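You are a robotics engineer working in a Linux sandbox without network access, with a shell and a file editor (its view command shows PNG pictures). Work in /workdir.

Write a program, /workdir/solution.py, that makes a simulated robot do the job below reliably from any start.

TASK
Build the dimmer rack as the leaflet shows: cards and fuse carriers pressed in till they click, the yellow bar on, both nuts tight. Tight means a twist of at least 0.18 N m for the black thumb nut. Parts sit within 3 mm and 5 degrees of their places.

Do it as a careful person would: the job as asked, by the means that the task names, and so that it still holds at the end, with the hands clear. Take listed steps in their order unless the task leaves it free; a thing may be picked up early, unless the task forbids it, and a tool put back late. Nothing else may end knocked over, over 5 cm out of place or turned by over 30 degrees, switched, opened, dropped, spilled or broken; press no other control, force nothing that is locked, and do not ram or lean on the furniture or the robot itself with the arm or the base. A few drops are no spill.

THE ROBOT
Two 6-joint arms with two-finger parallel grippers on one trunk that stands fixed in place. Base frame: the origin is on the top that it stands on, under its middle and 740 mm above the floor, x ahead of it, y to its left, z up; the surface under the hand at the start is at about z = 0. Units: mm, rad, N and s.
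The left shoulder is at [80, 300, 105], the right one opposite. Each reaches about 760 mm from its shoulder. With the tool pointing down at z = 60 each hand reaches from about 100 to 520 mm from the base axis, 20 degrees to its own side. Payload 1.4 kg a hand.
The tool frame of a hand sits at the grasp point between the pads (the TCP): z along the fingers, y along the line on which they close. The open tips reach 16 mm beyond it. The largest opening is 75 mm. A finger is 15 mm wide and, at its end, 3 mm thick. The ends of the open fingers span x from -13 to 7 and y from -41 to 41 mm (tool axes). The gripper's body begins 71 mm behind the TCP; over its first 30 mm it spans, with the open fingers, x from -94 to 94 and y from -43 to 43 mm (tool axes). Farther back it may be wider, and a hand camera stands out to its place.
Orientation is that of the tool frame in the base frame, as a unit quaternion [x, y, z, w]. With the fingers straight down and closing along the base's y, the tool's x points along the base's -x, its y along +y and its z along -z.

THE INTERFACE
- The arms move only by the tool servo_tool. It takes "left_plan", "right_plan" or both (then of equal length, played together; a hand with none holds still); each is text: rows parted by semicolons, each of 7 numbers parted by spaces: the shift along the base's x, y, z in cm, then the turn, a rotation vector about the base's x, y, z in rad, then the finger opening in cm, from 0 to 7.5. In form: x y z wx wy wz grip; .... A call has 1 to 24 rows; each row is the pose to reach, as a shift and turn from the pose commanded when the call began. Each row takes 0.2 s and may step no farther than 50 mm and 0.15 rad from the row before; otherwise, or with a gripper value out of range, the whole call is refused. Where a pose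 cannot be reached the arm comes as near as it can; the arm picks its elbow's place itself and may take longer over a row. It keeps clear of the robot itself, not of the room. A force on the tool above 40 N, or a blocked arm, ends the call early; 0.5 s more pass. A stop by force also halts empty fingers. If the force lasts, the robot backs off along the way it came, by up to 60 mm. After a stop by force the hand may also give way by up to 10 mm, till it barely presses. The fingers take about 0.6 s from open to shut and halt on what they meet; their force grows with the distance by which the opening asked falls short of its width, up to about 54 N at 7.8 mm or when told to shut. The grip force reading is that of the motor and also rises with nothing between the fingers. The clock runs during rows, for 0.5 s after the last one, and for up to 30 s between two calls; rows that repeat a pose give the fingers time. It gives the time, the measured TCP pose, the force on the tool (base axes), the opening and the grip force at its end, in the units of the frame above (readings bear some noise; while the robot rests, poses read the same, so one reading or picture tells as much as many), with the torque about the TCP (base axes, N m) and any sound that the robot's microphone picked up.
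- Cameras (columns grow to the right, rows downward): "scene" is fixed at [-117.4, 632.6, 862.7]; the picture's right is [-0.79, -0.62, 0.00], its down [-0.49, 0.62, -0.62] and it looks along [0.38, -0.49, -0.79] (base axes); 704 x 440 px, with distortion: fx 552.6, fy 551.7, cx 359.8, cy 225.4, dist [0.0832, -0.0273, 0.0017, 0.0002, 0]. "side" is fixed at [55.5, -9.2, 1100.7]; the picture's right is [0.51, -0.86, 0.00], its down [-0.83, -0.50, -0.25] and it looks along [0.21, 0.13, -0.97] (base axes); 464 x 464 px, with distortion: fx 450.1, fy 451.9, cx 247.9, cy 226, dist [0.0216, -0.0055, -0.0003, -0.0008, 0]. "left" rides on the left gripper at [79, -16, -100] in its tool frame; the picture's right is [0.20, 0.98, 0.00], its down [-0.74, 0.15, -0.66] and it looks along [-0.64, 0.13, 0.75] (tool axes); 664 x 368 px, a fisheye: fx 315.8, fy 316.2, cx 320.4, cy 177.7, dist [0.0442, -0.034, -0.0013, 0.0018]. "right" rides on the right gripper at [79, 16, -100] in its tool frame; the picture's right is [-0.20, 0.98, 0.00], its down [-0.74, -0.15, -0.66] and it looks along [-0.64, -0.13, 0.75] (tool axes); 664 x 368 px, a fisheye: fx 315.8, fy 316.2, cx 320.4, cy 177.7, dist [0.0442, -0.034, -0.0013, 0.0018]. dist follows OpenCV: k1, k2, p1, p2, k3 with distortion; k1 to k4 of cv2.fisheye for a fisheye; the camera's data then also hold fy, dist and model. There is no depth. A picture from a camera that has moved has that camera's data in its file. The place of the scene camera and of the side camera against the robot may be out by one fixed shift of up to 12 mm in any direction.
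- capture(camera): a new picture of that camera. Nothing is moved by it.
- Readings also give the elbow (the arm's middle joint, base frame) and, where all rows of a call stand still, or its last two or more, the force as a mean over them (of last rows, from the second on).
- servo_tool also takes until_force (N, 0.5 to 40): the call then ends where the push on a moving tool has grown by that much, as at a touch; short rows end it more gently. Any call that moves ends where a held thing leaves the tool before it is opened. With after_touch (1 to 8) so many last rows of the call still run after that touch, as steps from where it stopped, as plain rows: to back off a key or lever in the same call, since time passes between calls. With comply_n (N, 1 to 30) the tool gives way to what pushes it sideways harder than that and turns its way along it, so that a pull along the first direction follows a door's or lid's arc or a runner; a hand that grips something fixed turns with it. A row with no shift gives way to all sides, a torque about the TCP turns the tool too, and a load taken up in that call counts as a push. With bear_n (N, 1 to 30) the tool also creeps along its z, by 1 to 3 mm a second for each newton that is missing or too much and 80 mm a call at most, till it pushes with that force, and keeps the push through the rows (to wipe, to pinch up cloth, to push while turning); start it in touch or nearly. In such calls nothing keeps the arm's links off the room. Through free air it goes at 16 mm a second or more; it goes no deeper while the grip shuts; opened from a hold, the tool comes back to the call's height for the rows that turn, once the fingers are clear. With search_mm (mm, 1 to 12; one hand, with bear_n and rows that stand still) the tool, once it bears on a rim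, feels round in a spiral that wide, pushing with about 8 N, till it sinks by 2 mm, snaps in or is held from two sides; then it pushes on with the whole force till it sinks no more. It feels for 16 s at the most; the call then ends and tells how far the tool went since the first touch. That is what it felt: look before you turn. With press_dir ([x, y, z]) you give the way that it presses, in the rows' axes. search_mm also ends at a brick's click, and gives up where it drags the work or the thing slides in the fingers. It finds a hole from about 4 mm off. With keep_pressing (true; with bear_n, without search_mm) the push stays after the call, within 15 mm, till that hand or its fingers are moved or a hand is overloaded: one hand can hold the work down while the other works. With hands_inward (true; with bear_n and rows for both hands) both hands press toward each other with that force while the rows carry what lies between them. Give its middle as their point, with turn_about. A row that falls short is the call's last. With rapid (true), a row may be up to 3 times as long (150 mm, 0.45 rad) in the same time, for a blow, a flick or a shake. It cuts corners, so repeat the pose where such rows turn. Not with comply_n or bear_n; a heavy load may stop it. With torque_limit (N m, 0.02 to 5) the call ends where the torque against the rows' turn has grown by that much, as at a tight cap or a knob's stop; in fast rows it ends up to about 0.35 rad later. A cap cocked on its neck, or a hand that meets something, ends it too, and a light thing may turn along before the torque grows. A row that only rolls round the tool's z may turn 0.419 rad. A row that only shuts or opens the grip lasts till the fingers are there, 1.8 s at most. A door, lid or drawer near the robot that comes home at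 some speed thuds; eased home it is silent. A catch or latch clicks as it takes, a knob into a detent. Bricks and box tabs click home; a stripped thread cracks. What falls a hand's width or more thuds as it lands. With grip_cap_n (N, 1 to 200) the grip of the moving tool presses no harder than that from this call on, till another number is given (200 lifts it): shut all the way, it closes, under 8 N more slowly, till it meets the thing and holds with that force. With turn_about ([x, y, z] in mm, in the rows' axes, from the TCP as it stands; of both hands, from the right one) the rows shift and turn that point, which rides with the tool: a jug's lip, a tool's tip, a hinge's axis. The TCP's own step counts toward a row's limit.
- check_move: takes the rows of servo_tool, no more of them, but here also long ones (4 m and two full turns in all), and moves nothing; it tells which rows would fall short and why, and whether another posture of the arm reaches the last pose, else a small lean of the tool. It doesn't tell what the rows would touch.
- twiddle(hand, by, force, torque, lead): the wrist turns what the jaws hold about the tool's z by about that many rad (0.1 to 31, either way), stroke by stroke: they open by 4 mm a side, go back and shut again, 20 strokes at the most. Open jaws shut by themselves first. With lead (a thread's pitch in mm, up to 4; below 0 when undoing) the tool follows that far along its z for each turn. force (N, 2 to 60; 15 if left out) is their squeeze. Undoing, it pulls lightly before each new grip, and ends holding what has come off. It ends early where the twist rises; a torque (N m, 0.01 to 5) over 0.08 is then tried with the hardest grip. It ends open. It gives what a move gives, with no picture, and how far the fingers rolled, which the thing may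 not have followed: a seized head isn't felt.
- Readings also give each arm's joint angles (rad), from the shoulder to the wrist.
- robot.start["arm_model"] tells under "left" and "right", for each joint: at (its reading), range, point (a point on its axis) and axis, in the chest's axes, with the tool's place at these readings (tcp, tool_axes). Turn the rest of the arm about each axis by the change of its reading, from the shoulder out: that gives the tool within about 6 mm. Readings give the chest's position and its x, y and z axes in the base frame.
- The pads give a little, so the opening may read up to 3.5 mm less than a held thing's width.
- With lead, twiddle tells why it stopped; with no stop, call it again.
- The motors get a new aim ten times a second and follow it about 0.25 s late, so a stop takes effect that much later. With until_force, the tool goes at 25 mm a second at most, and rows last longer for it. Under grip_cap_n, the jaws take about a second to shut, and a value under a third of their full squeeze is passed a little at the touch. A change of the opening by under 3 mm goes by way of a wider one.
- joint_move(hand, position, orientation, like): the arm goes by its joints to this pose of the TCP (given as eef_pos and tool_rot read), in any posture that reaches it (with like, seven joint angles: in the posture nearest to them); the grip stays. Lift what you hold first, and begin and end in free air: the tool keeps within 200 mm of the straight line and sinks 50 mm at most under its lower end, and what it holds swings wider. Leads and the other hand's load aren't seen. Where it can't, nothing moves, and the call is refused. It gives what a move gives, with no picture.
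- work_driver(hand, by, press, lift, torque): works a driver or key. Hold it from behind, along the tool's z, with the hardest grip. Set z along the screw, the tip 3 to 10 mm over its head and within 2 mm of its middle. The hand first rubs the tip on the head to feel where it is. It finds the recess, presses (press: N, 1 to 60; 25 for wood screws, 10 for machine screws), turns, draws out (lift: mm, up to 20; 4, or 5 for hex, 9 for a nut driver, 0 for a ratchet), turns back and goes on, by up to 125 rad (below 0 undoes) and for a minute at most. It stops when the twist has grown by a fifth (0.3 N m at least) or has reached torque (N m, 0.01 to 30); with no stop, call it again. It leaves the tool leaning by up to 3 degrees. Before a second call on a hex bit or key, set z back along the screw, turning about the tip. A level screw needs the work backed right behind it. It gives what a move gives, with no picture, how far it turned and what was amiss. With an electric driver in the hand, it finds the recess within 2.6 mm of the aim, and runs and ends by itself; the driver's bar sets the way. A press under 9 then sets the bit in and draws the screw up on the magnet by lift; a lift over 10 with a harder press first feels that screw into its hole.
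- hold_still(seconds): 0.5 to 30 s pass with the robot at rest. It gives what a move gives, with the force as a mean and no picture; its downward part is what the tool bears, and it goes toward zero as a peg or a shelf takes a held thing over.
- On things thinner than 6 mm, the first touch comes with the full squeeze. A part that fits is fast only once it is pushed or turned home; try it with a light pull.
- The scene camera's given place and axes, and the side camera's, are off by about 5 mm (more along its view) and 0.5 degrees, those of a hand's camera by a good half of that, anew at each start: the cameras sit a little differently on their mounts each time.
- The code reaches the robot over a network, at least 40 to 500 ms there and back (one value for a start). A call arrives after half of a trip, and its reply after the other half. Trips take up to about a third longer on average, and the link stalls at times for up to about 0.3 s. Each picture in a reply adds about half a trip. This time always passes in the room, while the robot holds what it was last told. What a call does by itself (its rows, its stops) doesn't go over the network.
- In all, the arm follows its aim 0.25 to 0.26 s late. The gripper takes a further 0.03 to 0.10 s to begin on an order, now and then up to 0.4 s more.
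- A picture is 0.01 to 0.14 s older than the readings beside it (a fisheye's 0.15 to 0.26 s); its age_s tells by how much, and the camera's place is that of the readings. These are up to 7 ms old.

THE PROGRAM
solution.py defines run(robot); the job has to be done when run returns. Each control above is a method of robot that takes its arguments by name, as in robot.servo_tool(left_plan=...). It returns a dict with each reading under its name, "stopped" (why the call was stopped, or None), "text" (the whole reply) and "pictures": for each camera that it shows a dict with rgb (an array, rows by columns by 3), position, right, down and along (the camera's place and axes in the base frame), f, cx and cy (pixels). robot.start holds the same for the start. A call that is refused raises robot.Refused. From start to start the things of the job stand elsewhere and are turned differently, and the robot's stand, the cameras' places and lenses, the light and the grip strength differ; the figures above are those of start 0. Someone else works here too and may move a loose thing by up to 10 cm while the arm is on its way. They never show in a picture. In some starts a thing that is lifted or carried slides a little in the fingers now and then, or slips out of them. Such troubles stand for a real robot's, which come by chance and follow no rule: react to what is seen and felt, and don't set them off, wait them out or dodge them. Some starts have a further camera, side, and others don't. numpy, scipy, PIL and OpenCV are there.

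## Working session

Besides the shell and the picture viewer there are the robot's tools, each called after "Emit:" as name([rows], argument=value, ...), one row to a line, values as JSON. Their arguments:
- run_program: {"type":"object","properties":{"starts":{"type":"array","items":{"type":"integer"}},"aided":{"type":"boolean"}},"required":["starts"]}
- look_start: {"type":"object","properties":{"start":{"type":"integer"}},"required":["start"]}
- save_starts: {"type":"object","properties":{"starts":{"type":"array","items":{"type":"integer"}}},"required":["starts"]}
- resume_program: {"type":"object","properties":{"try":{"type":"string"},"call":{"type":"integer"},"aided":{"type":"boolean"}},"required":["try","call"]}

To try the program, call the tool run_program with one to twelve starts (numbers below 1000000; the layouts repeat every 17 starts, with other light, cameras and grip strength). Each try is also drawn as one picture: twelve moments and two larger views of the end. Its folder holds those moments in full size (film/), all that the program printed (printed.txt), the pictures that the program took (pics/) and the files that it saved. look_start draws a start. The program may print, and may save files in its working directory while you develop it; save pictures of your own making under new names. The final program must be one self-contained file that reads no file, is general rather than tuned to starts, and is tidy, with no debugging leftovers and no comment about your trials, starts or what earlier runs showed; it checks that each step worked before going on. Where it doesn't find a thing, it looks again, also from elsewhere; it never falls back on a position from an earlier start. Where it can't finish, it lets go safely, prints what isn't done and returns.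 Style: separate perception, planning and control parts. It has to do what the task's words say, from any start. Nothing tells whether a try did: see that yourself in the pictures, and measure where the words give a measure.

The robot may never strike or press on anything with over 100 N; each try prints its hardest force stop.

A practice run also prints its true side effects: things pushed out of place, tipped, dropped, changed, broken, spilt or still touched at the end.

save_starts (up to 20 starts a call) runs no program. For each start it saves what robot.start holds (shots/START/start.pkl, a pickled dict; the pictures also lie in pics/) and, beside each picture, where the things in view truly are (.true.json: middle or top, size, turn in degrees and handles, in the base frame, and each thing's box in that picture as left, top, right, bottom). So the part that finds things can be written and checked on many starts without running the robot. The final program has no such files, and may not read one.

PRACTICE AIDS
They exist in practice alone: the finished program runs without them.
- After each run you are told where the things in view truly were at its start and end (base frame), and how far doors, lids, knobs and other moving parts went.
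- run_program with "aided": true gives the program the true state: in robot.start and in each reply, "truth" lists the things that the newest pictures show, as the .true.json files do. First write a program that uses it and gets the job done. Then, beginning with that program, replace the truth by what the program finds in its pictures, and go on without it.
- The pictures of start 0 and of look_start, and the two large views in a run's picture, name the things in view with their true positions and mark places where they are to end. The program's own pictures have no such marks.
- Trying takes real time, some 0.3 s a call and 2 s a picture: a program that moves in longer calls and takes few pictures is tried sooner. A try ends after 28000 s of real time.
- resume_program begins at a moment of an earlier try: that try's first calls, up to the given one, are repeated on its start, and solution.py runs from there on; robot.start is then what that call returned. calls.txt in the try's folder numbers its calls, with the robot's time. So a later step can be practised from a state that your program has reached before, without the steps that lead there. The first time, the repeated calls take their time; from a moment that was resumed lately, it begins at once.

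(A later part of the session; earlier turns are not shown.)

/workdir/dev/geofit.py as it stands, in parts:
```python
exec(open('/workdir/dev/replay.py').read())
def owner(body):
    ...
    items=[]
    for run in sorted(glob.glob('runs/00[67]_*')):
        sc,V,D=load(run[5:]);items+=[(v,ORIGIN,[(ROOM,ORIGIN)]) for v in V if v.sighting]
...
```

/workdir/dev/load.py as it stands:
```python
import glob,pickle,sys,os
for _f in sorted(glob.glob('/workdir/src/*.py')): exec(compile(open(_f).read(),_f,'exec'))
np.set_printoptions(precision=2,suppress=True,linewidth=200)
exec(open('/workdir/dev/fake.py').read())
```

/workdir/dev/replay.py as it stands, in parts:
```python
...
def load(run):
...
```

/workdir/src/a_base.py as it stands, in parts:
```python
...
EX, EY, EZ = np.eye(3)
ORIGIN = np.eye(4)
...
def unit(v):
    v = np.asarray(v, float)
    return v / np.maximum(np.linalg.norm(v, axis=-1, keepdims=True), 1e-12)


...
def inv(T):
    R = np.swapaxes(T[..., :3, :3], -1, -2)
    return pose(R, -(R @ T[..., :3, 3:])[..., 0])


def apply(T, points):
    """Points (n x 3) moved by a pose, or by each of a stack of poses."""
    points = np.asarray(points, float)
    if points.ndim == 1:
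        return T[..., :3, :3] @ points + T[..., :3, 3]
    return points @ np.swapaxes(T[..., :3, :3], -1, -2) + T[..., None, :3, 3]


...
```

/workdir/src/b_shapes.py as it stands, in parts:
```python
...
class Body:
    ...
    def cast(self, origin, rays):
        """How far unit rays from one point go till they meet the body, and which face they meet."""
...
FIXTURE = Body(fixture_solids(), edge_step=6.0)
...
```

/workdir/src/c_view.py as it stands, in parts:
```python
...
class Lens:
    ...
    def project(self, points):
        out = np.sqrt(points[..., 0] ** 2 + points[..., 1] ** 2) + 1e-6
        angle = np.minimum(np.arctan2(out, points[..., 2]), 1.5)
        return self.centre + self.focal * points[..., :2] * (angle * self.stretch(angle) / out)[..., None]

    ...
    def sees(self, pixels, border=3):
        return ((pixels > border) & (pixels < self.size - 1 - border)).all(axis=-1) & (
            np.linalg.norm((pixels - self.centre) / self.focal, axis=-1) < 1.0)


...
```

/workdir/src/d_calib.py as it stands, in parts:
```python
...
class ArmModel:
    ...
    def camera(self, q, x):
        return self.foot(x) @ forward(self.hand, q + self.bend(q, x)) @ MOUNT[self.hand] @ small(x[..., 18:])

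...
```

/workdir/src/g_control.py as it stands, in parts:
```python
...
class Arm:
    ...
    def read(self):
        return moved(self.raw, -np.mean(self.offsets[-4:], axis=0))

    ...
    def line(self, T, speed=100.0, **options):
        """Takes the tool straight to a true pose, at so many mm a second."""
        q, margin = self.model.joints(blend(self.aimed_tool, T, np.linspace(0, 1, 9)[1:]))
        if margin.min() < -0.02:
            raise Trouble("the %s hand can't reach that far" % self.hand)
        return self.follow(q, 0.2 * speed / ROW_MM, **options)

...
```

View /workdir/tmp/a.png

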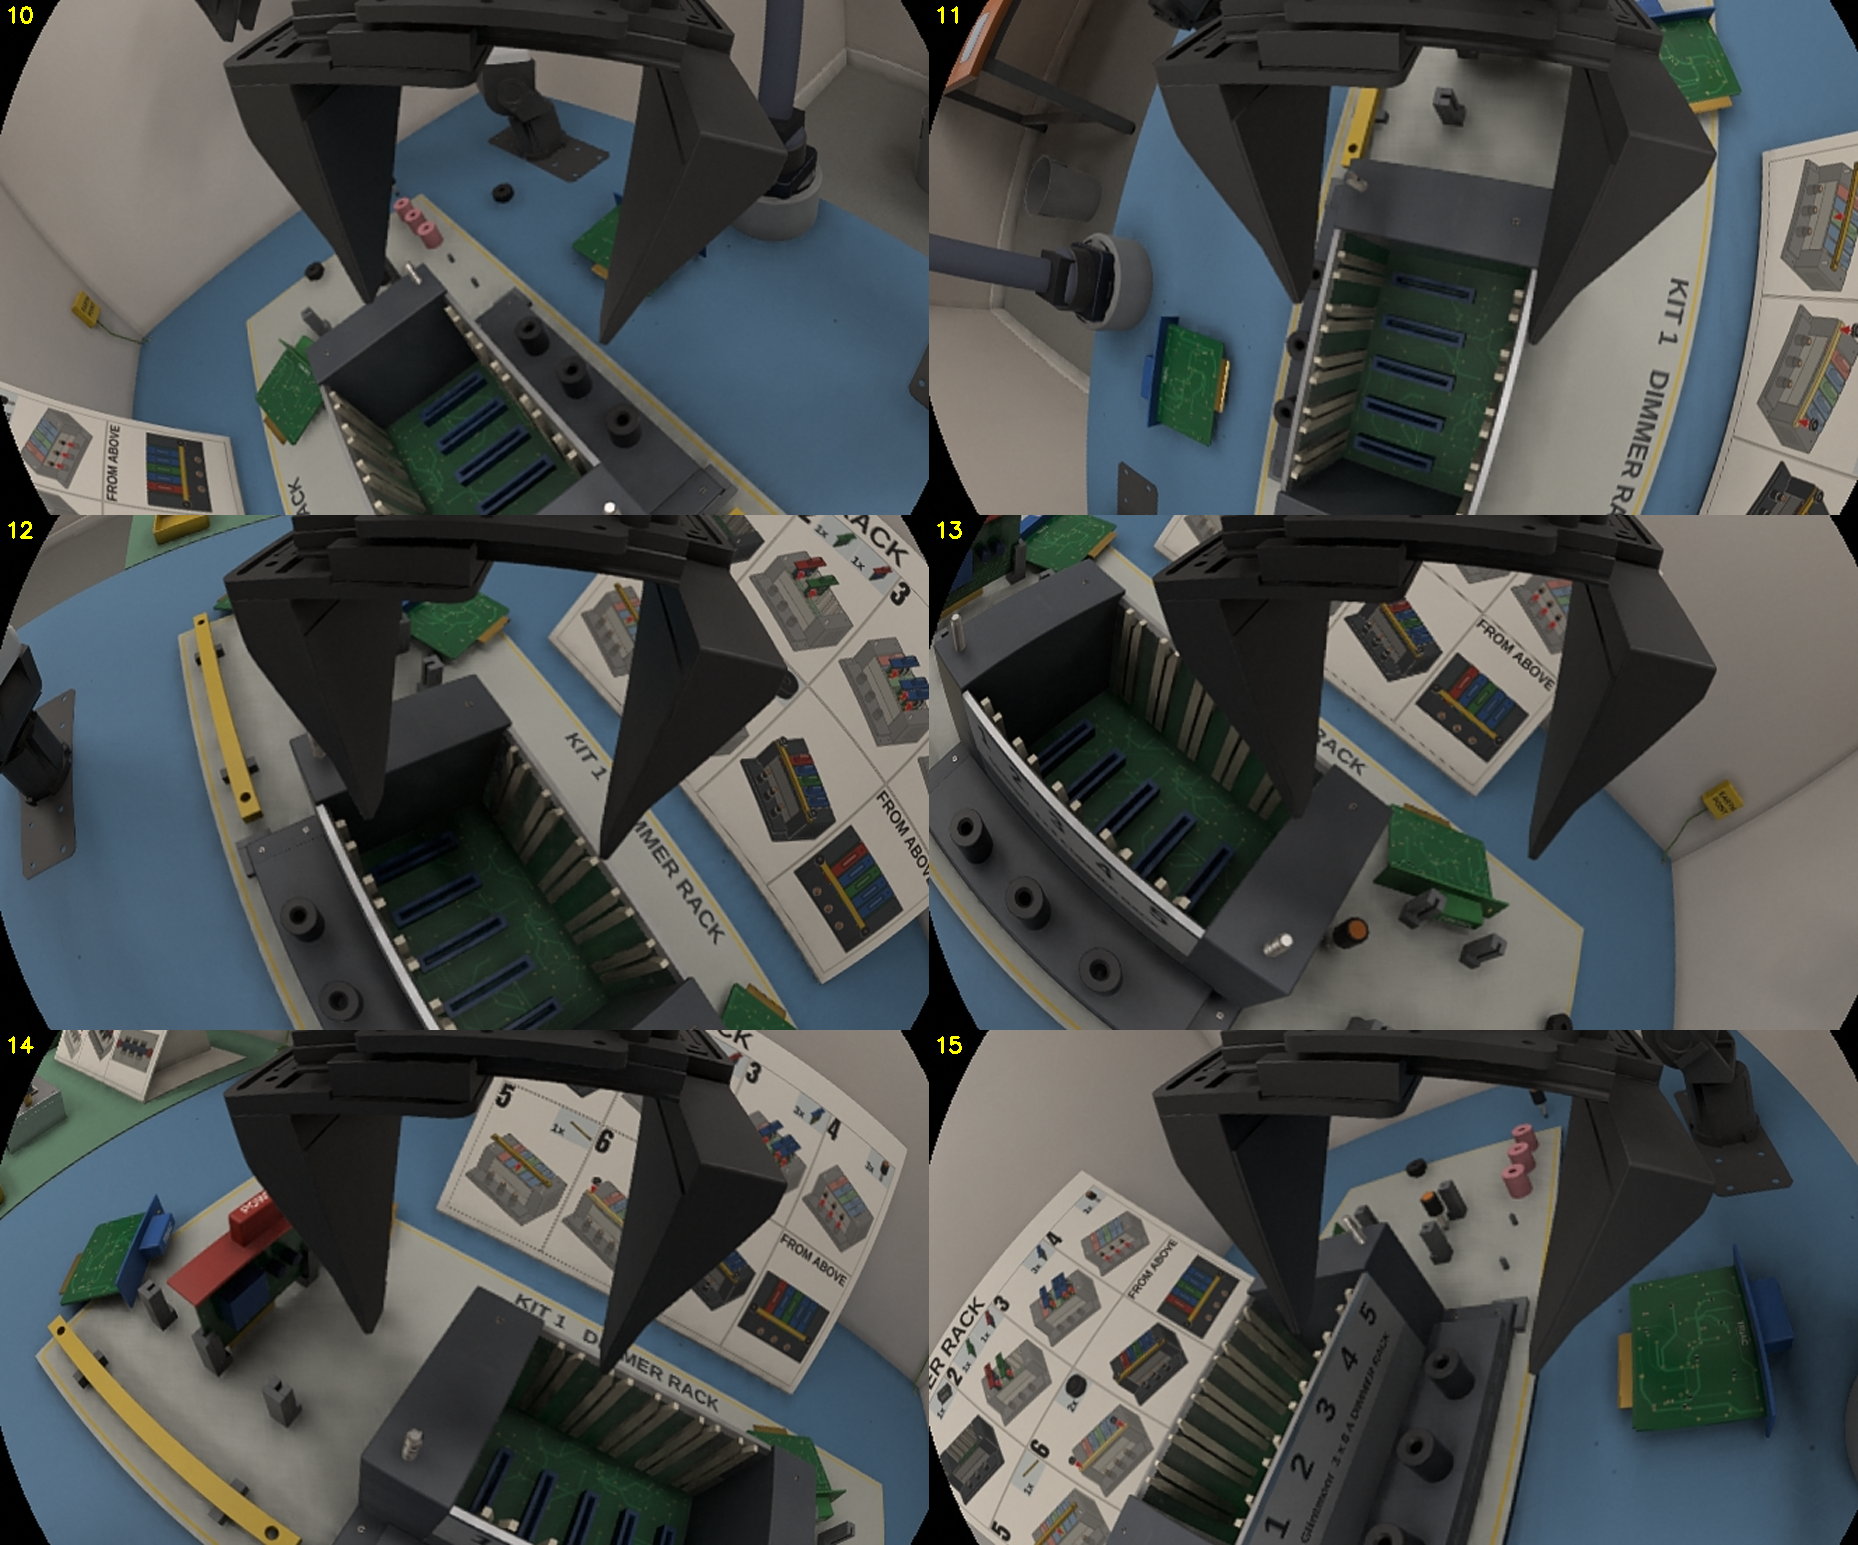

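```bash
cd /workdir && cat > dev/mosaic.py <<'E'
exec(open('/workdir/dev/replay.py').read())
import warnings;warnings.simplefilter('ignore')
def mosaic(items,origin,ax,ay,w,h,s,step=10,gamma=.6,mincos=.5,maxn=60,occl=False):
    """items: (view, pose of the frame in which origin is given)"""
    origin,ax,ay=(np.array(a,float) for a in(origin,ax,ay));n=np.cross(ay,ax);st=[]
    G=origin+((np.arange(int(w*s))+.5)/s)[None,:,None]*ax+((np.arange(int(h*s))+.5)/s)[:,None,None]*ay;mid=origin+ax*w/2+ay*h/2
    cand=[]
    for v,T in items:
        d=apply(inv(T),v.camera[:3,3])-mid;c=unit(d)@n
        if c>mincos: cand.append((np.linalg.norm(d)/c**.5,v,T))
    for _,v,T in sorted(cand,key=lambda c:c[0]):
        px=v.lens.project(apply(inv(v.camera)@T,G.reshape(-1,3))).reshape(G.shape[:2]+(2,)).astype(np.float32)
        k=6;P=apply(T,G[::k,::k].reshape(-1,3))-v.camera[:3,3];span=np.linalg.norm(P,axis=1)
        ok=(cast(v.robot_parts+([(FIXTURE,ORIGIN)] if occl else []),v.camera[:3,3],P/span[:,None])[0]>span-8).reshape(G[::k,::k].shape[:2])
        ok=cv2.resize(ndimage.minimum_filter(ok,3).astype(np.uint8),None,fx=k,fy=k,interpolation=cv2.INTER_NEAREST)[:G.shape[0],:G.shape[1]].astype(bool)&v.lens.sees(px)
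        if ok.mean()<.15: continue
        o=cv2.remap(v.rgb,px,None,cv2.INTER_CUBIC).astype(np.float32)/np.float32(v.white)*150;o[~ok]=np.nan;st.append(o.astype(np.float16))
        if len(st)>=maxn: break
    st=np.sort(np.array(st),axis=0);cnt=(~np.isnan(st)).sum(0);im=np.nan_to_num(np.take_along_axis(st,(np.maximum(cnt-1,0)//2)[None],0)[0].astype(np.float32))
    im=(255*np.clip(im/220,0,1)**gamma).astype(np.uint8)[...,::-1].copy()
    for d,ln,hor in((ax,w,1),(ay,h,0)):
        o=np.dot(origin,abs(d));sg=d.sum()
        for val in range(-500,500,step):
            p=int(round((val-o)*sg*s-.5))
            if 0<=p<ln*s:
                big=val%(step*(2 if s*step>25 else 5))==0
                if hor:
                    cv2.line(im,(p,0),(p,10 if big else 5),(0,255,255))
                    if big: cv2.putText(im,str(val),(p-10,22),0,.38,(0,255,255))
                else:
                    cv2.line(im,(0,p),(10 if big else 5,p),(0,255,255))
                    if big: cv2.putText(im,str(val),(12,p+4),0,.38,(0,255,255))
    return im
def all_views(pat='runs/00[67]_*'):
    out=[]
    for run in sorted(glob.glob(pat)):
        sc,V,D=load(run[5:]);out+=[v for v in V if v.sighting]
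    return out
def pad(ims,axis=0):
    H=max(i.shape[1-axis] for i in ims)
    return np.concatenate([np.pad(i,((0,0),(0,H-i.shape[1]),(0,0)) if axis==0 else((0,H-i.shape[0]),(0,0),(0,0))) for i in ims],axis)
E
cat > tmp/t.py <<'E'
exec(open('dev/mosaic.py').read())
I=[(v,ORIGIN) for v in all_views()]
a=[mosaic(I,(-60,135,28),-EY,-EX,270,85,5,maxn=30,mincos=.75),mosaic(I,(-92,70,49),-EY,-EX,140,36,9,step=5,maxn=25,mincos=.8),mosaic(I,(-132,135,60),-EY,-EZ,270,60,5,maxn=25,mincos=.4),mosaic(I,(22.5,85,110),-EY,-EZ,170,60,7,step=5,maxn=20,mincos=.5,occl=True)]
cv2.imwrite('tmp/a.png',pad(a))
E
python3 tmp/t.py
```

```text
(no output)
```

View /workdir/tmp/a.png

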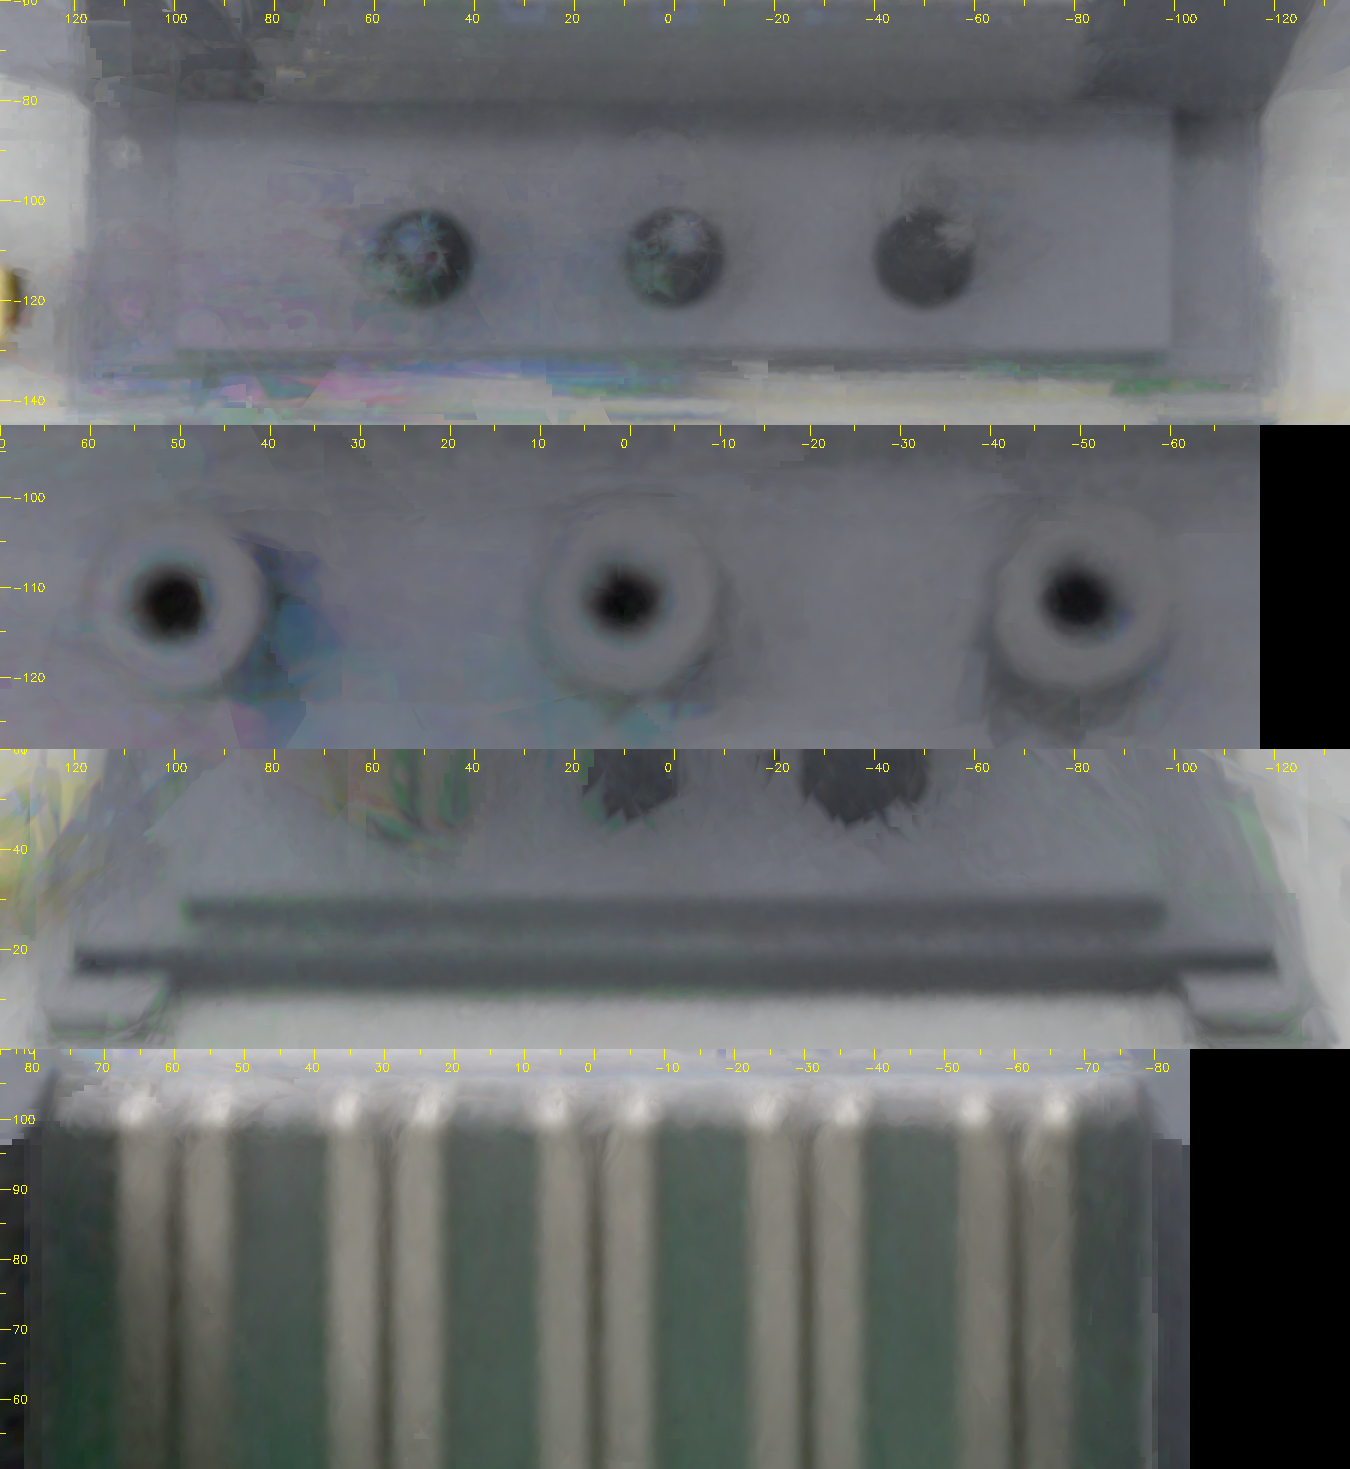

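```bash
cd /workdir; ls; wc -l src/* dev/*; cat src/a_base.py src/b_shapes.py
```

```text
dev
pics
runs
shots
solution.py
src
start0
tmp
  172 src/a_base.py
  233 src/b_shapes.py
  246 src/c_view.py
  163 src/d_calib.py
   91 src/e_scene.py
  135 src/f_plan.py
  109 src/g_control.py
   82 src/h_job.py
   84 dev/ba.py
    5 dev/build.py
   30 dev/ex1.py
   24 dev/ex2.py
   66 dev/explore_common.py
   19 dev/fake.py
   35 dev/gauge.py
   21 dev/geo.py
   34 dev/geofit.py
   33 dev/hooks.py
   23 dev/kfit.py
   17 dev/layouts.py
    4 dev/load.py
   30 dev/mos.py
   41 dev/mosaic.py
   29 dev/replay.py
   10 dev/sheet.py
 1736 total
import math
import time

import cv2
import numpy as np
from scipy import ndimage
from scipy.sparse.csgraph import dijkstra
from scipy.spatial import ConvexHull
from scipy.spatial.transform import Rotation

# =====================================================================================
# Geometry helpers (mm, rad; poses are 4 x 4 matrices)
# =====================================================================================

EX, EY, EZ = np.eye(3)
ORIGIN = np.eye(4)
HANDS = ("left", "right")


def other_hand(hand):
    return "right" if hand == "left" else "left"


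def unit(v):
    v = np.asarray(v, float)
    return v / np.maximum(np.linalg.norm(v, axis=-1, keepdims=True), 1e-12)


def rot(vector):
    return Rotation.from_rotvec(np.asarray(vector, float)).as_matrix()


def rotvec(matrix):
    return Rotation.from_matrix(matrix).as_rotvec()


def pose(R=np.eye(3), p=(0.0, 0.0, 0.0)):
    R, p = np.asarray(R, float), np.asarray(p, float)
    T = np.zeros(np.broadcast_shapes(R.shape[:-2], p.shape[:-1]) + (4, 4))
    T[..., :3, :3], T[..., :3, 3], T[..., 3, 3] = R, p, 1.0
    return T


def shift(x=0.0, y=0.0, z=0.0):
    return pose(p=(x, y, z))


def spin(axis, angle):
    return pose(rot(np.multiply.outer(angle, axis)))


def inv(T):
    R = np.swapaxes(T[..., :3, :3], -1, -2)
    return pose(R, -(R @ T[..., :3, 3:])[..., 0])


def apply(T, points):
    """Points (n x 3) moved by a pose, or by each of a stack of poses."""
    points = np.asarray(points, float)
    if points.ndim == 1:
        return T[..., :3, :3] @ points + T[..., :3, 3]
    return points @ np.swapaxes(T[..., :3, :3], -1, -2) + T[..., None, :3, 3]


def moved(T, by):
    """The pose shifted along the axes that it is given in."""
    return pose(T[..., :3, :3], T[..., :3, 3] + by)


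def small(step):
    """The pose for a shift and a rotation vector, given as six numbers."""
    step = np.asarray(step, float)
    return pose(rot(step[..., 3:].reshape(-1, 3)).reshape(step.shape[:-1] + (3, 3)), step[..., :3])


def six(T):
    return np.concatenate([T[..., :3, 3], rotvec(T[..., :3, :3].reshape(-1, 3, 3)).reshape(T.shape[:-2] + (3,))], -1)


def frame(z, y_hint):
    """Axes with the given z and a y as near to the hint as can be."""
    z = unit(z)
    x = unit(np.cross(y_hint, z))
    return np.stack([x, np.cross(z, x), np.broadcast_to(z, x.shape)], axis=-1)


def gap_between(A, B):
    """Distance and angle between two poses."""
    cosine = ((A[..., :3, :3] * B[..., :3, :3]).sum(axis=(-1, -2)) - 1) / 2
    return np.linalg.norm(A[..., :3, 3] - B[..., :3, 3], axis=-1), np.arccos(np.clip(cosine, -1, 1))


def blend(A, B, share):
    turn = rotvec(B[:3, :3] @ A[:3, :3].T)
    share = np.asarray(share, float)
    return pose(rot(np.multiply.outer(share, turn)) @ A[:3, :3],
                A[:3, 3] + np.multiply.outer(share, B[:3, 3] - A[:3, 3]))


# =====================================================================================
# Arm kinematics. Both arms use one convention: yaw, three pitches, wrist yaw, roll.
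# =====================================================================================

ARM_BASE = {"left": np.array([60.0, 300.0, 105.0]), "right": np.array([60.0, -300.0, 105.0])}
SHOULDER_OUT, UPPER_ARM, FOREARM, WRIST_LINK = 20.0, 264.0, (245.0, 60.0), 74.0
WRIST_TO_TCP = np.array([44.0, 0.0, 166.3])
TOOL_AT_ZERO = np.array([[0.0, 0.0, 1.0], [0.0, 1.0, 0.0], [-1.0, 0.0, 0.0]])
JOINT_LOW = np.array([-2.5, -1.5359, -1.5359, -1.5359, -1.5359, -2.0595])
JOINT_HIGH = np.array([2.5, 2.0595, 1.4835, 1.5359, 1.5359, 2.0595])


def axis_turn(axis, angle):
    c, s = np.cos(angle), np.sin(angle)
    i, j = (axis + 1) % 3, (axis + 2) % 3
    R = np.zeros(np.shape(angle) + (3, 3))
    R[..., axis, axis], R[..., i, i], R[..., j, j], R[..., i, j], R[..., j, i] = 1.0, c, c, -s, s
    return R


def arm_chain(hand, q):
    """Shoulder, elbow, forearm end and wrist points, the joint axes and the tool's pose."""
    q = np.asarray(q, float)
    R1 = axis_turn(2, q[..., 0])
    R2 = R1 @ axis_turn(1, q[..., 1])
    R3 = R2 @ axis_turn(1, q[..., 2])
    R4 = R3 @ axis_turn(1, q[..., 3])
    R5 = R4 @ axis_turn(2, q[..., 4])
    tool = R5 @ axis_turn(0, q[..., 5]) @ TOOL_AT_ZERO
    shoulder = ARM_BASE[hand] + SHOULDER_OUT * R1[..., 0]
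    elbow = shoulder + UPPER_ARM * R2[..., 2]
    fore = elbow + FOREARM[0] * R3[..., 0] + FOREARM[1] * R3[..., 2]
    wrist = fore + WRIST_LINK * R4[..., 0]
    points = np.stack([shoulder, elbow, fore, wrist], axis=-2)
    axes = np.stack([R1[..., 2], R1[..., 1], R1[..., 1], R1[..., 1], R4[..., 2], R5[..., 0]], axis=-2)
    return points, axes, pose(tool, wrist + tool @ WRIST_TO_TCP)


def forward(hand, q):
    return arm_chain(hand, q)[2]


def inverse(hand, T):
    """Joint angles for tool poses, and their least distance from a joint's end (below 0: out of reach)."""
    R = T[..., :3, :3]
    wrist = T[..., :3, 3] - R @ WRIST_TO_TCP - ARM_BASE[hand]
    yaw = np.arctan2(wrist[..., 1], wrist[..., 0])
    M = axis_turn(2, -yaw) @ R @ TOOL_AT_ZERO.T
    wrist_yaw = np.arcsin(np.clip(M[..., 1, 0], -1, 1))
    pitch = np.arctan2(-M[..., 2, 0], M[..., 0, 0])
    pitch = np.where(pitch < -2.0, pitch + 2 * math.pi, pitch)
    roll = np.arctan2(-M[..., 1, 2], M[..., 1, 1])
    out = np.hypot(wrist[..., 0], wrist[..., 1]) - SHOULDER_OUT - WRIST_LINK * np.cos(pitch)
    up = wrist[..., 2] + WRIST_LINK * np.sin(pitch)
    span, fore = np.hypot(out, up), math.hypot(*FOREARM)
    cosine = (span ** 2 - UPPER_ARM ** 2 - fore ** 2) / (2 * UPPER_ARM * fore)
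    bend = np.arccos(np.clip(cosine, -1, 1))
    shoulder = np.arctan2(out, up) - np.arctan2(fore * np.sin(bend), UPPER_ARM + fore * np.cos(bend))
    elbow = bend - math.atan2(FOREARM[0], FOREARM[1])
    q = np.stack([yaw, shoulder, elbow, pitch - shoulder - elbow, wrist_yaw, roll], axis=-1)
    margin = np.minimum(q - JOINT_LOW, JOINT_HIGH - q).min(axis=-1)
    return q, np.minimum(margin, np.where(cosine > 0.9, 3.0 * (0.96 - cosine), 1.0))


def gravity_torques(hand, q):
    """The torques (N m) with which the arm's own weight loads its joints."""
    points, axes, tool = arm_chain(hand, q)
    shoulder, elbow, fore, wrist = np.moveaxis(points, -2, 0)
    weights = [(11.8, (shoulder + elbow) / 2), (9.8, (elbow + fore) / 2), (3.9, fore), (3.9, wrist),
               (7.8, apply(tool, (30.0, 0.0, -100.0)))]
    levers = [sum(weight * (at - pivot) for weight, at in weights[first:]) for pivot, first in
              zip((shoulder, shoulder, elbow, fore, wrist, wrist), (0, 0, 1, 3, 4, 4))]
    return (np.cross(np.stack(levers, axis=-2), -EZ) * axes).sum(axis=-1) / 1000


# =====================================================================================
# Shapes of the kit, the bench and the robot, as unions of convex solids.
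# The world frame lies on the bench under the middle of the kitting board, x ahead, z up.
# =====================================================================================

BOARD, MAT, GREY, BLACK, BLUE, RED, GREEN, PCB, YELLOW, ORANGE, PINK, METAL, ANY = range(13)


class Solid:
    """A convex solid. Its corners give its faces and edges; the top face may have a colour of its own."""

    def __init__(self, corners, colour, top=None, round_=False, traced=True):
        self.corners, self.traced = np.asarray(corners, float), traced
        planes = ConvexHull(self.corners).equations
        self.planes = planes[np.sort(np.unique(planes.round(4) + 0.0, axis=0, return_index=True)[1])]
        self.on_face = np.abs(self.corners @ self.planes[:, :3].T + self.planes[:, 3]).T < 1e-3
        self.colours = np.where(self.planes[:, 2] > 0.99, colour if top is None else top, colour)
        self.edges = []
        for i, j in zip(*np.where(np.triu(self.on_face.astype(int) @ self.on_face.T, 1) == 2)):
            a, b = self.corners[self.on_face[i] & self.on_face[j]]
            smooth = round_ and self.planes[i, :3] @ self.planes[j, :3] > 0.8
            self.edges.append((a, b, self.planes[i, :3], self.planes[j, :3], smooth))

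    def surface(self, step, rng):
        """Points spread over the faces: place, normal, colour and the area that each stands for."""
        rows = []
        for plane, on, colour in zip(self.planes, self.on_face, self.colours):
            corners = self.corners[on]
            along = max((corners[k] - corners[k - 1] for k in range(len(corners))), key=np.linalg.norm)
            along = min((b - a for a, b, n1, n2, _ in self.edges if max(n1 @ plane[:3], n2 @ plane[:3]) > 0.999),
                        key=lambda edge: -abs(unit(edge) @ along))
            axes = frame(plane[:3], along)
            flat = corners @ axes
            low, size = flat.min(axis=0), np.ptp(flat, axis=0)
            counts = np.maximum(np.round(size[:2] / step), 1).astype(int)
            grid = (np.stack(np.meshgrid(*map(np.arange, counts)), -1).reshape(-1, 2)
                    + rng.uniform(0.15, 0.85, (counts.prod(), 2)))
            points = (low + np.c_[grid * size[:2] / counts, np.zeros(len(grid))]) @ axes.T
            inside = (points @ self.planes[:, :3].T + self.planes[:, 3]).max(axis=1) < 1e-2
            rows += [(*p, *plane[:3], colour, size[0] * size[1] / len(grid)) for p in points[inside]]
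        return rows


def box(x, y, z, colour, **more):
    return Solid([(a, b, c) for a in x for b in y for c in z], colour, **more)


def cylinder(x, y, radius, z, colour, sides=16, **more):
    angles = np.arange(sides) * 2 * math.pi / sides
    radius *= 2 / (1 + math.cos(math.pi / sides))
    return Solid([(x + radius * math.cos(a), y + radius * math.sin(a), c) for a in angles for c in z],
                 colour, round_=True, **more)


class Body:
    """A rigid thing: its solids, points along its edges, and rays and distances against it."""

    def __init__(self, solids, edge_step=4.0):
        self.solids = solids
        self.planes = np.concatenate([s.planes for s in solids]).astype(np.float32)
        self.colours = np.concatenate([s.colours for s in solids])
        self.first = np.cumsum([0] + [len(s.planes) for s in solids])
        self.low = np.array([s.corners.min(axis=0) for s in solids])
        self.high = np.array([s.corners.max(axis=0) for s in solids])
        self.corners = np.concatenate([s.corners for s in solids])
        self.middle = (self.low.min(axis=0) + self.high.max(axis=0)) / 2
        self.radius = np.linalg.norm(self.corners - self.middle, axis=1).max()
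        rows = np.zeros((0, 13))
        for a, b, n1, n2, smooth in (edge for s in solids if s.traced for edge in s.edges):
            count = max(int(round(np.linalg.norm(b - a) / edge_step)), 1)
            points = a + np.outer((np.arange(count) + 0.5) / count, b - a)
            rows = np.r_[rows, np.c_[points, np.tile(np.r_[unit(b - a), n1, n2, smooth], (count, 1))]]
        rows = rows[self.distance(rows[:, :3] + 0.2 * (rows[:, 6:9] + rows[:, 9:12]), 2.0) > 0]
        self.edge, self.tangent, self.smooth = rows[:, :3], rows[:, 3:6], rows[:, 12] > 0
        self.sides = rows[:, 6:12].reshape(-1, 2, 3)

    def distance(self, points, within=60.0):
        """Signed distance of points from the body (never too large), at most the given bound."""
        flat = np.asarray(points, np.float32).reshape(-1, 3)
        best = np.full(len(flat), within, np.float32)
        if len(flat):
            x, y, z = np.ascontiguousarray(flat.T)
            low, high = self.low - within, self.high + within
            for k in np.where(((low < flat.max(axis=0)) & (high > flat.min(axis=0))).all(axis=1))[0]:
                near = np.flatnonzero((z < high[k, 2]) & (y > low[k, 1]) & (y < high[k, 1])
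                                      & (x > low[k, 0]) & (x < high[k, 0]) & (z > low[k, 2]))
                planes = self.planes[self.first[k]:self.first[k + 1]]
                outside = planes[:, :3] @ flat[near].T + planes[:, 3:]
                if len(planes) == 6:
                    depth = np.linalg.norm(np.maximum(outside, 0), axis=0) + np.minimum(outside.max(axis=0), 0)
                else:
                    depth = outside.max(axis=0)
                best[near] = np.minimum(best[near], depth)
        return best.reshape(np.shape(points)[:-1])

    def cast(self, origin, rays):
        """How far unit rays from one point go till they meet the body, and which face they meet."""
        depth, face = np.full(len(rays), np.inf), np.zeros(len(rays), int)
        rays = np.asarray(rays, np.float32)
        to_solid = (self.low + self.high) / 2 - origin
        spare = (to_solid ** 2).sum(axis=1) - ((self.high - self.low) ** 2).sum(axis=1) / 4
        aimed = to_solid.astype(np.float32) @ rays.T > np.where(spare > 0, np.sqrt(abs(spare)), -np.inf)[:, None]
        for k in np.where(aimed.any(axis=1))[0]:
            near = np.flatnonzero(aimed[k])
            planes = self.planes[self.first[k]:self.first[k + 1]]
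            slope = planes[:, :3] @ rays[near].T + 1e-12
            reach = -(planes[:, :3] @ origin + planes[:, 3])[:, None] / slope
            entry = np.where(slope < 0, reach, -np.inf)
            enters = entry.max(axis=0)
            hit = (enters > 0) & (enters < np.where(slope > 0, reach, np.inf).min(axis=0)) & (enters < depth[near])
            depth[near[hit]], face[near[hit]] = enters[hit], self.first[k] + entry[:, hit].argmax(axis=0)
        return depth, face

    def surface(self, step):
        """Rows of place, normal, colour and area for points on the outside of the body."""
        rng = np.random.default_rng(0)
        rows = np.array([row for s in self.solids for row in s.surface(step, rng)])
        return np.float32(rows[self.distance(rows[:, :3] + 0.3 * rows[:, 3:6], 2.0) > 0])


SLOT_X, SLOT_Y, SEAT_Z = -24.0, (60.0, 30.0, 0.0, -30.0, -60.0), 20.0
RACK_TOP, GUIDE_TOP = 102.0, 100.0
STUDS, STUD_TOP = ((-66.0, 105.0), (-66.0, -105.0)), 123.0
SOCKETS, SOCKET_TOP = ((-110.0, 50.0), (-110.0, 0.0), (-110.0, -50.0)), 50.0
BOARD_TOP = 8.0
HANDLE, HANDLE_HALF = np.array([10.0, 0.0, 91.0]), np.array([22.0, 6.0, 9.0])


def fixture_solids():
    """The kitting board with its holders, and the rack's case on it."""
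    solids = [box((-150, 150), (-380, 380), (0, BOARD_TOP), BLACK, top=BOARD),
              box((-132, 32), (-120, 120), (BOARD_TOP, 18), GREY),
              box((-130, -80), (-80, 80), (18, 30), GREY),
              box((-80, -76), (-80, 80), (18, GUIDE_TOP), GREY, top=METAL),
              box((28, 32), (-80, 80), (18, GUIDE_TOP), GREY, top=METAL),
              box((-76, 28), (-80, 80), (18, 20), PCB, traced=False)]
    for side in (1, -1):
        solids.append(box((-80, 32), (80 * side, 120 * side), (18, RACK_TOP), GREY))
        for x in ((-139, -112), (13, 39)):
            solids.append(box(x, (101 * side, 127 * side), (BOARD_TOP, 14), GREY, traced=False))
    solids += [cylinder(x, y, 3, (RACK_TOP, STUD_TOP), METAL, sides=8) for x, y in STUDS]
    solids += [cylinder(x, y, 9, (30, SOCKET_TOP), BLACK) for x, y in SOCKETS]
    solids += [box(x, (y + side * 4, y + side * 8), (20, GUIDE_TOP), METAL)
               for y in SLOT_Y for side in (1, -1) for x in ((-76, -70.5), (22.5, 28))]
    solids += [box((x - 6, x + 6), (y - 6, y + 6), (BOARD_TOP, 44), GREY)
               for y in (310, 250, 190, -190, -250) for x in (44, -54)]
    solids += [box((-134, -106), (y - 4, y + 4), (BOARD_TOP, 22), GREY, traced=False) for y in (182, 322)]
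    solids += [cylinder(-115, y, 10, (BOARD_TOP, 30), PINK) for y in (-265, -300, -335)]
    solids += [cylinder(-115, y, 2.5, (BOARD_TOP, 20), GREY, sides=8, traced=False) for y in (-165, -220)]
    return solids


def card_solids(colour):
    """A card upright: x along its plate, y out of its solder side, z up from the end of its connector."""
    solids = [box((-50, 50), (-1, 1), (10, 80), PCB),
              box((-36, 12), (-2, 2), (0, 10), YELLOW),
              box((-56, 56), (-13, 13), (80, 82), colour),
              box(*zip(HANDLE - HANDLE_HALF, HANDLE + HANDLE_HALF), colour)]
    return solids + [box((-38, 36), (-5 if colour == GREEN else -14, -1), (20, 66), ANY, traced=False)]


FIXTURE = Body(fixture_solids(), edge_step=6.0)
ROOM = Body([box((-425, 425), (-600, 600), (-200, 0), MAT, traced=False),
             box((425, 900), (-1200, 1200), (-200, 1500), ANY, traced=False),
             box((-1200, 900), (-1200, -600), (-200, 1500), ANY, traced=False),
             box((-425, 425), (610, 1400), (-200, 120), ANY, traced=False),
             box((130, 425), (610, 1400), (0, 280), ANY, traced=False)])
LEAFLET = Body([Solid([(x, y, z) for y in (-210, 210) for x, z in ((-96, 0), (96, 0), (96, 265))],
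                      ANY, traced=False)])
SHAPES = {
    "power card": Body(card_solids(RED)),
    "control card": Body(card_solids(GREEN)),
    "triac card": Body(card_solids(BLUE)),
    "fuse carrier": Body([cylinder(0, 0, 8, (22, 39.9), BLACK), cylinder(0, 0, 6, (39.9, 40), ORANGE),
                          cylinder(0, 0, 2.5, (0, 22), METAL, sides=8)], edge_step=2.5),
    "nut": Body([cylinder(0, 0, 13, (5, 15), BLACK, sides=20), cylinder(0, 0, 7, (0, 5), BLACK, sides=12)],
                edge_step=2.5),
    "bar": Body([box((-7, 7), (-118, 118), (0, 10), YELLOW)]
                + [cylinder(0, y, 3.5, (10, 10.05), ANY, sides=12) for y in (105, -105)]),
}
CARDS = ("power card", "control card", "triac card")

# The gripper in the tool's axes. A finger by levels: z, back, front and thickness.
FULL_OPENING, TIP = 75.0, 13.0
FINGER_LEVELS = np.array([(TIP, -6.5, 6.5, 2.0), (-15, -28.5, 7.8, 6.3), (-44, -54, 9.5, 18), (-66, -92, 13, 30)])
LEFT_MOUNT = pose(frame((-0.643, 0.133, 0.7541), (-0.7385, 0.153, -0.6567)), (79.0, -16.3, -100.4))
MOUNT = {"left": LEFT_MOUNT, "right": np.diag([1, -1, 1, 1.0]) @ LEFT_MOUNT @ np.diag([-1, 1, 1, 1.0])}


def finger_solids(side, out=0.0, grow=0.0, colour=ANY):
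    return [Solid([(x, (y + out) * side, z + grow * (z == TIP)) for z, back, front, thick in FINGER_LEVELS[k:k + 2]
                   for x in (back - grow, front + grow) for y in (-grow, thick + grow)], colour, traced=k == 0)
            for k in range(3)]


def gripper_balls(hand, opening):
    """Balls (x, y, z, radius) that fill the gripper."""
    balls, z = [], TIP - 1.5
    while z > -62:
        back, front, thick = (np.interp(-z, -FINGER_LEVELS[:, 0], FINGER_LEVELS[:, k]) for k in (1, 2, 3))
        radius = max(thick / 2 + 0.3, 1.5)
        count = int(math.ceil((front - back - 2 * radius) / (1.3 * radius + 3))) + 1
        balls += [(x, side * (opening / 2 + radius), z, radius)
                  for x in np.linspace(back + radius, front - radius, count) for side in (1, -1)]
        z -= 0.8 * radius + 3
    y = MOUNT[hand][1, 3]
    balls += [(x, b, -76, 17) for x in (-78, -56, -33, -10) for b in (-33, -11, 11, 33)]
    balls += [(-44, 0, c, 34) for c in (-108, -138, -168)] + [(x, y / 2, -112, 13) for x in (0, 20, 40, 60)]
    return np.array(balls + [(82, y + b, -110, 20) for b in (-7, 7)])


FINGERS = {side: Body(finger_solids(side, grow=0.7)) for side in (1, -1)}
OPEN_FINGERS = Body([s for side in (1, -1) for s in finger_solids(side, FULL_OPENING / 2, colour=BLACK)], 1.5)
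PALM = Body([box((-92, 14), (-47, 47), (-90, -58), ANY), box((-78, -10), (-34, 34), (-200, -90), ANY)])
CAMERA_ARM = Body([box((-10, 66), (-20, 20), (-122, -102), ANY), box((62, 100), (-40, 40), (-128, -92), ANY)])
LINKS = [Body([box((-45, 45), (-42, 42), (-42, length + 42), ANY)])
         for length in (UPPER_ARM, math.hypot(*FOREARM), WRIST_LINK, 45.0)]
STAND = Body([cylinder(0, 0, 48, (0, 80), ANY, sides=10), box((-160, 32), (-32, 32), (80, 900), ANY)]
             + [solid for x, y, _ in ARM_BASE.values() for solid in (
                 box((x - 38, x + 38), (y - 102, y + 102), (0, 6), ANY), cylinder(x, y, 42, (0, 135), ANY, sides=10))])


def gripper_things(tool, gap):
    return [(PALM, tool)] + [(FINGERS[side], tool @ shift(y=side * gap / 2)) for side in (1, -1)]


def link_ends(hand, q):
    """Both ends of each link of the arm, the pitch axis, and the tool's pose."""
    points, axes, tool = arm_chain(hand, q)
    motor = points[..., 3:, :] + 45.0 * axes[..., 4:5, :]
    return points, np.concatenate([points[..., 1:, :], motor], axis=-2), axes[..., 1, :], tool
```

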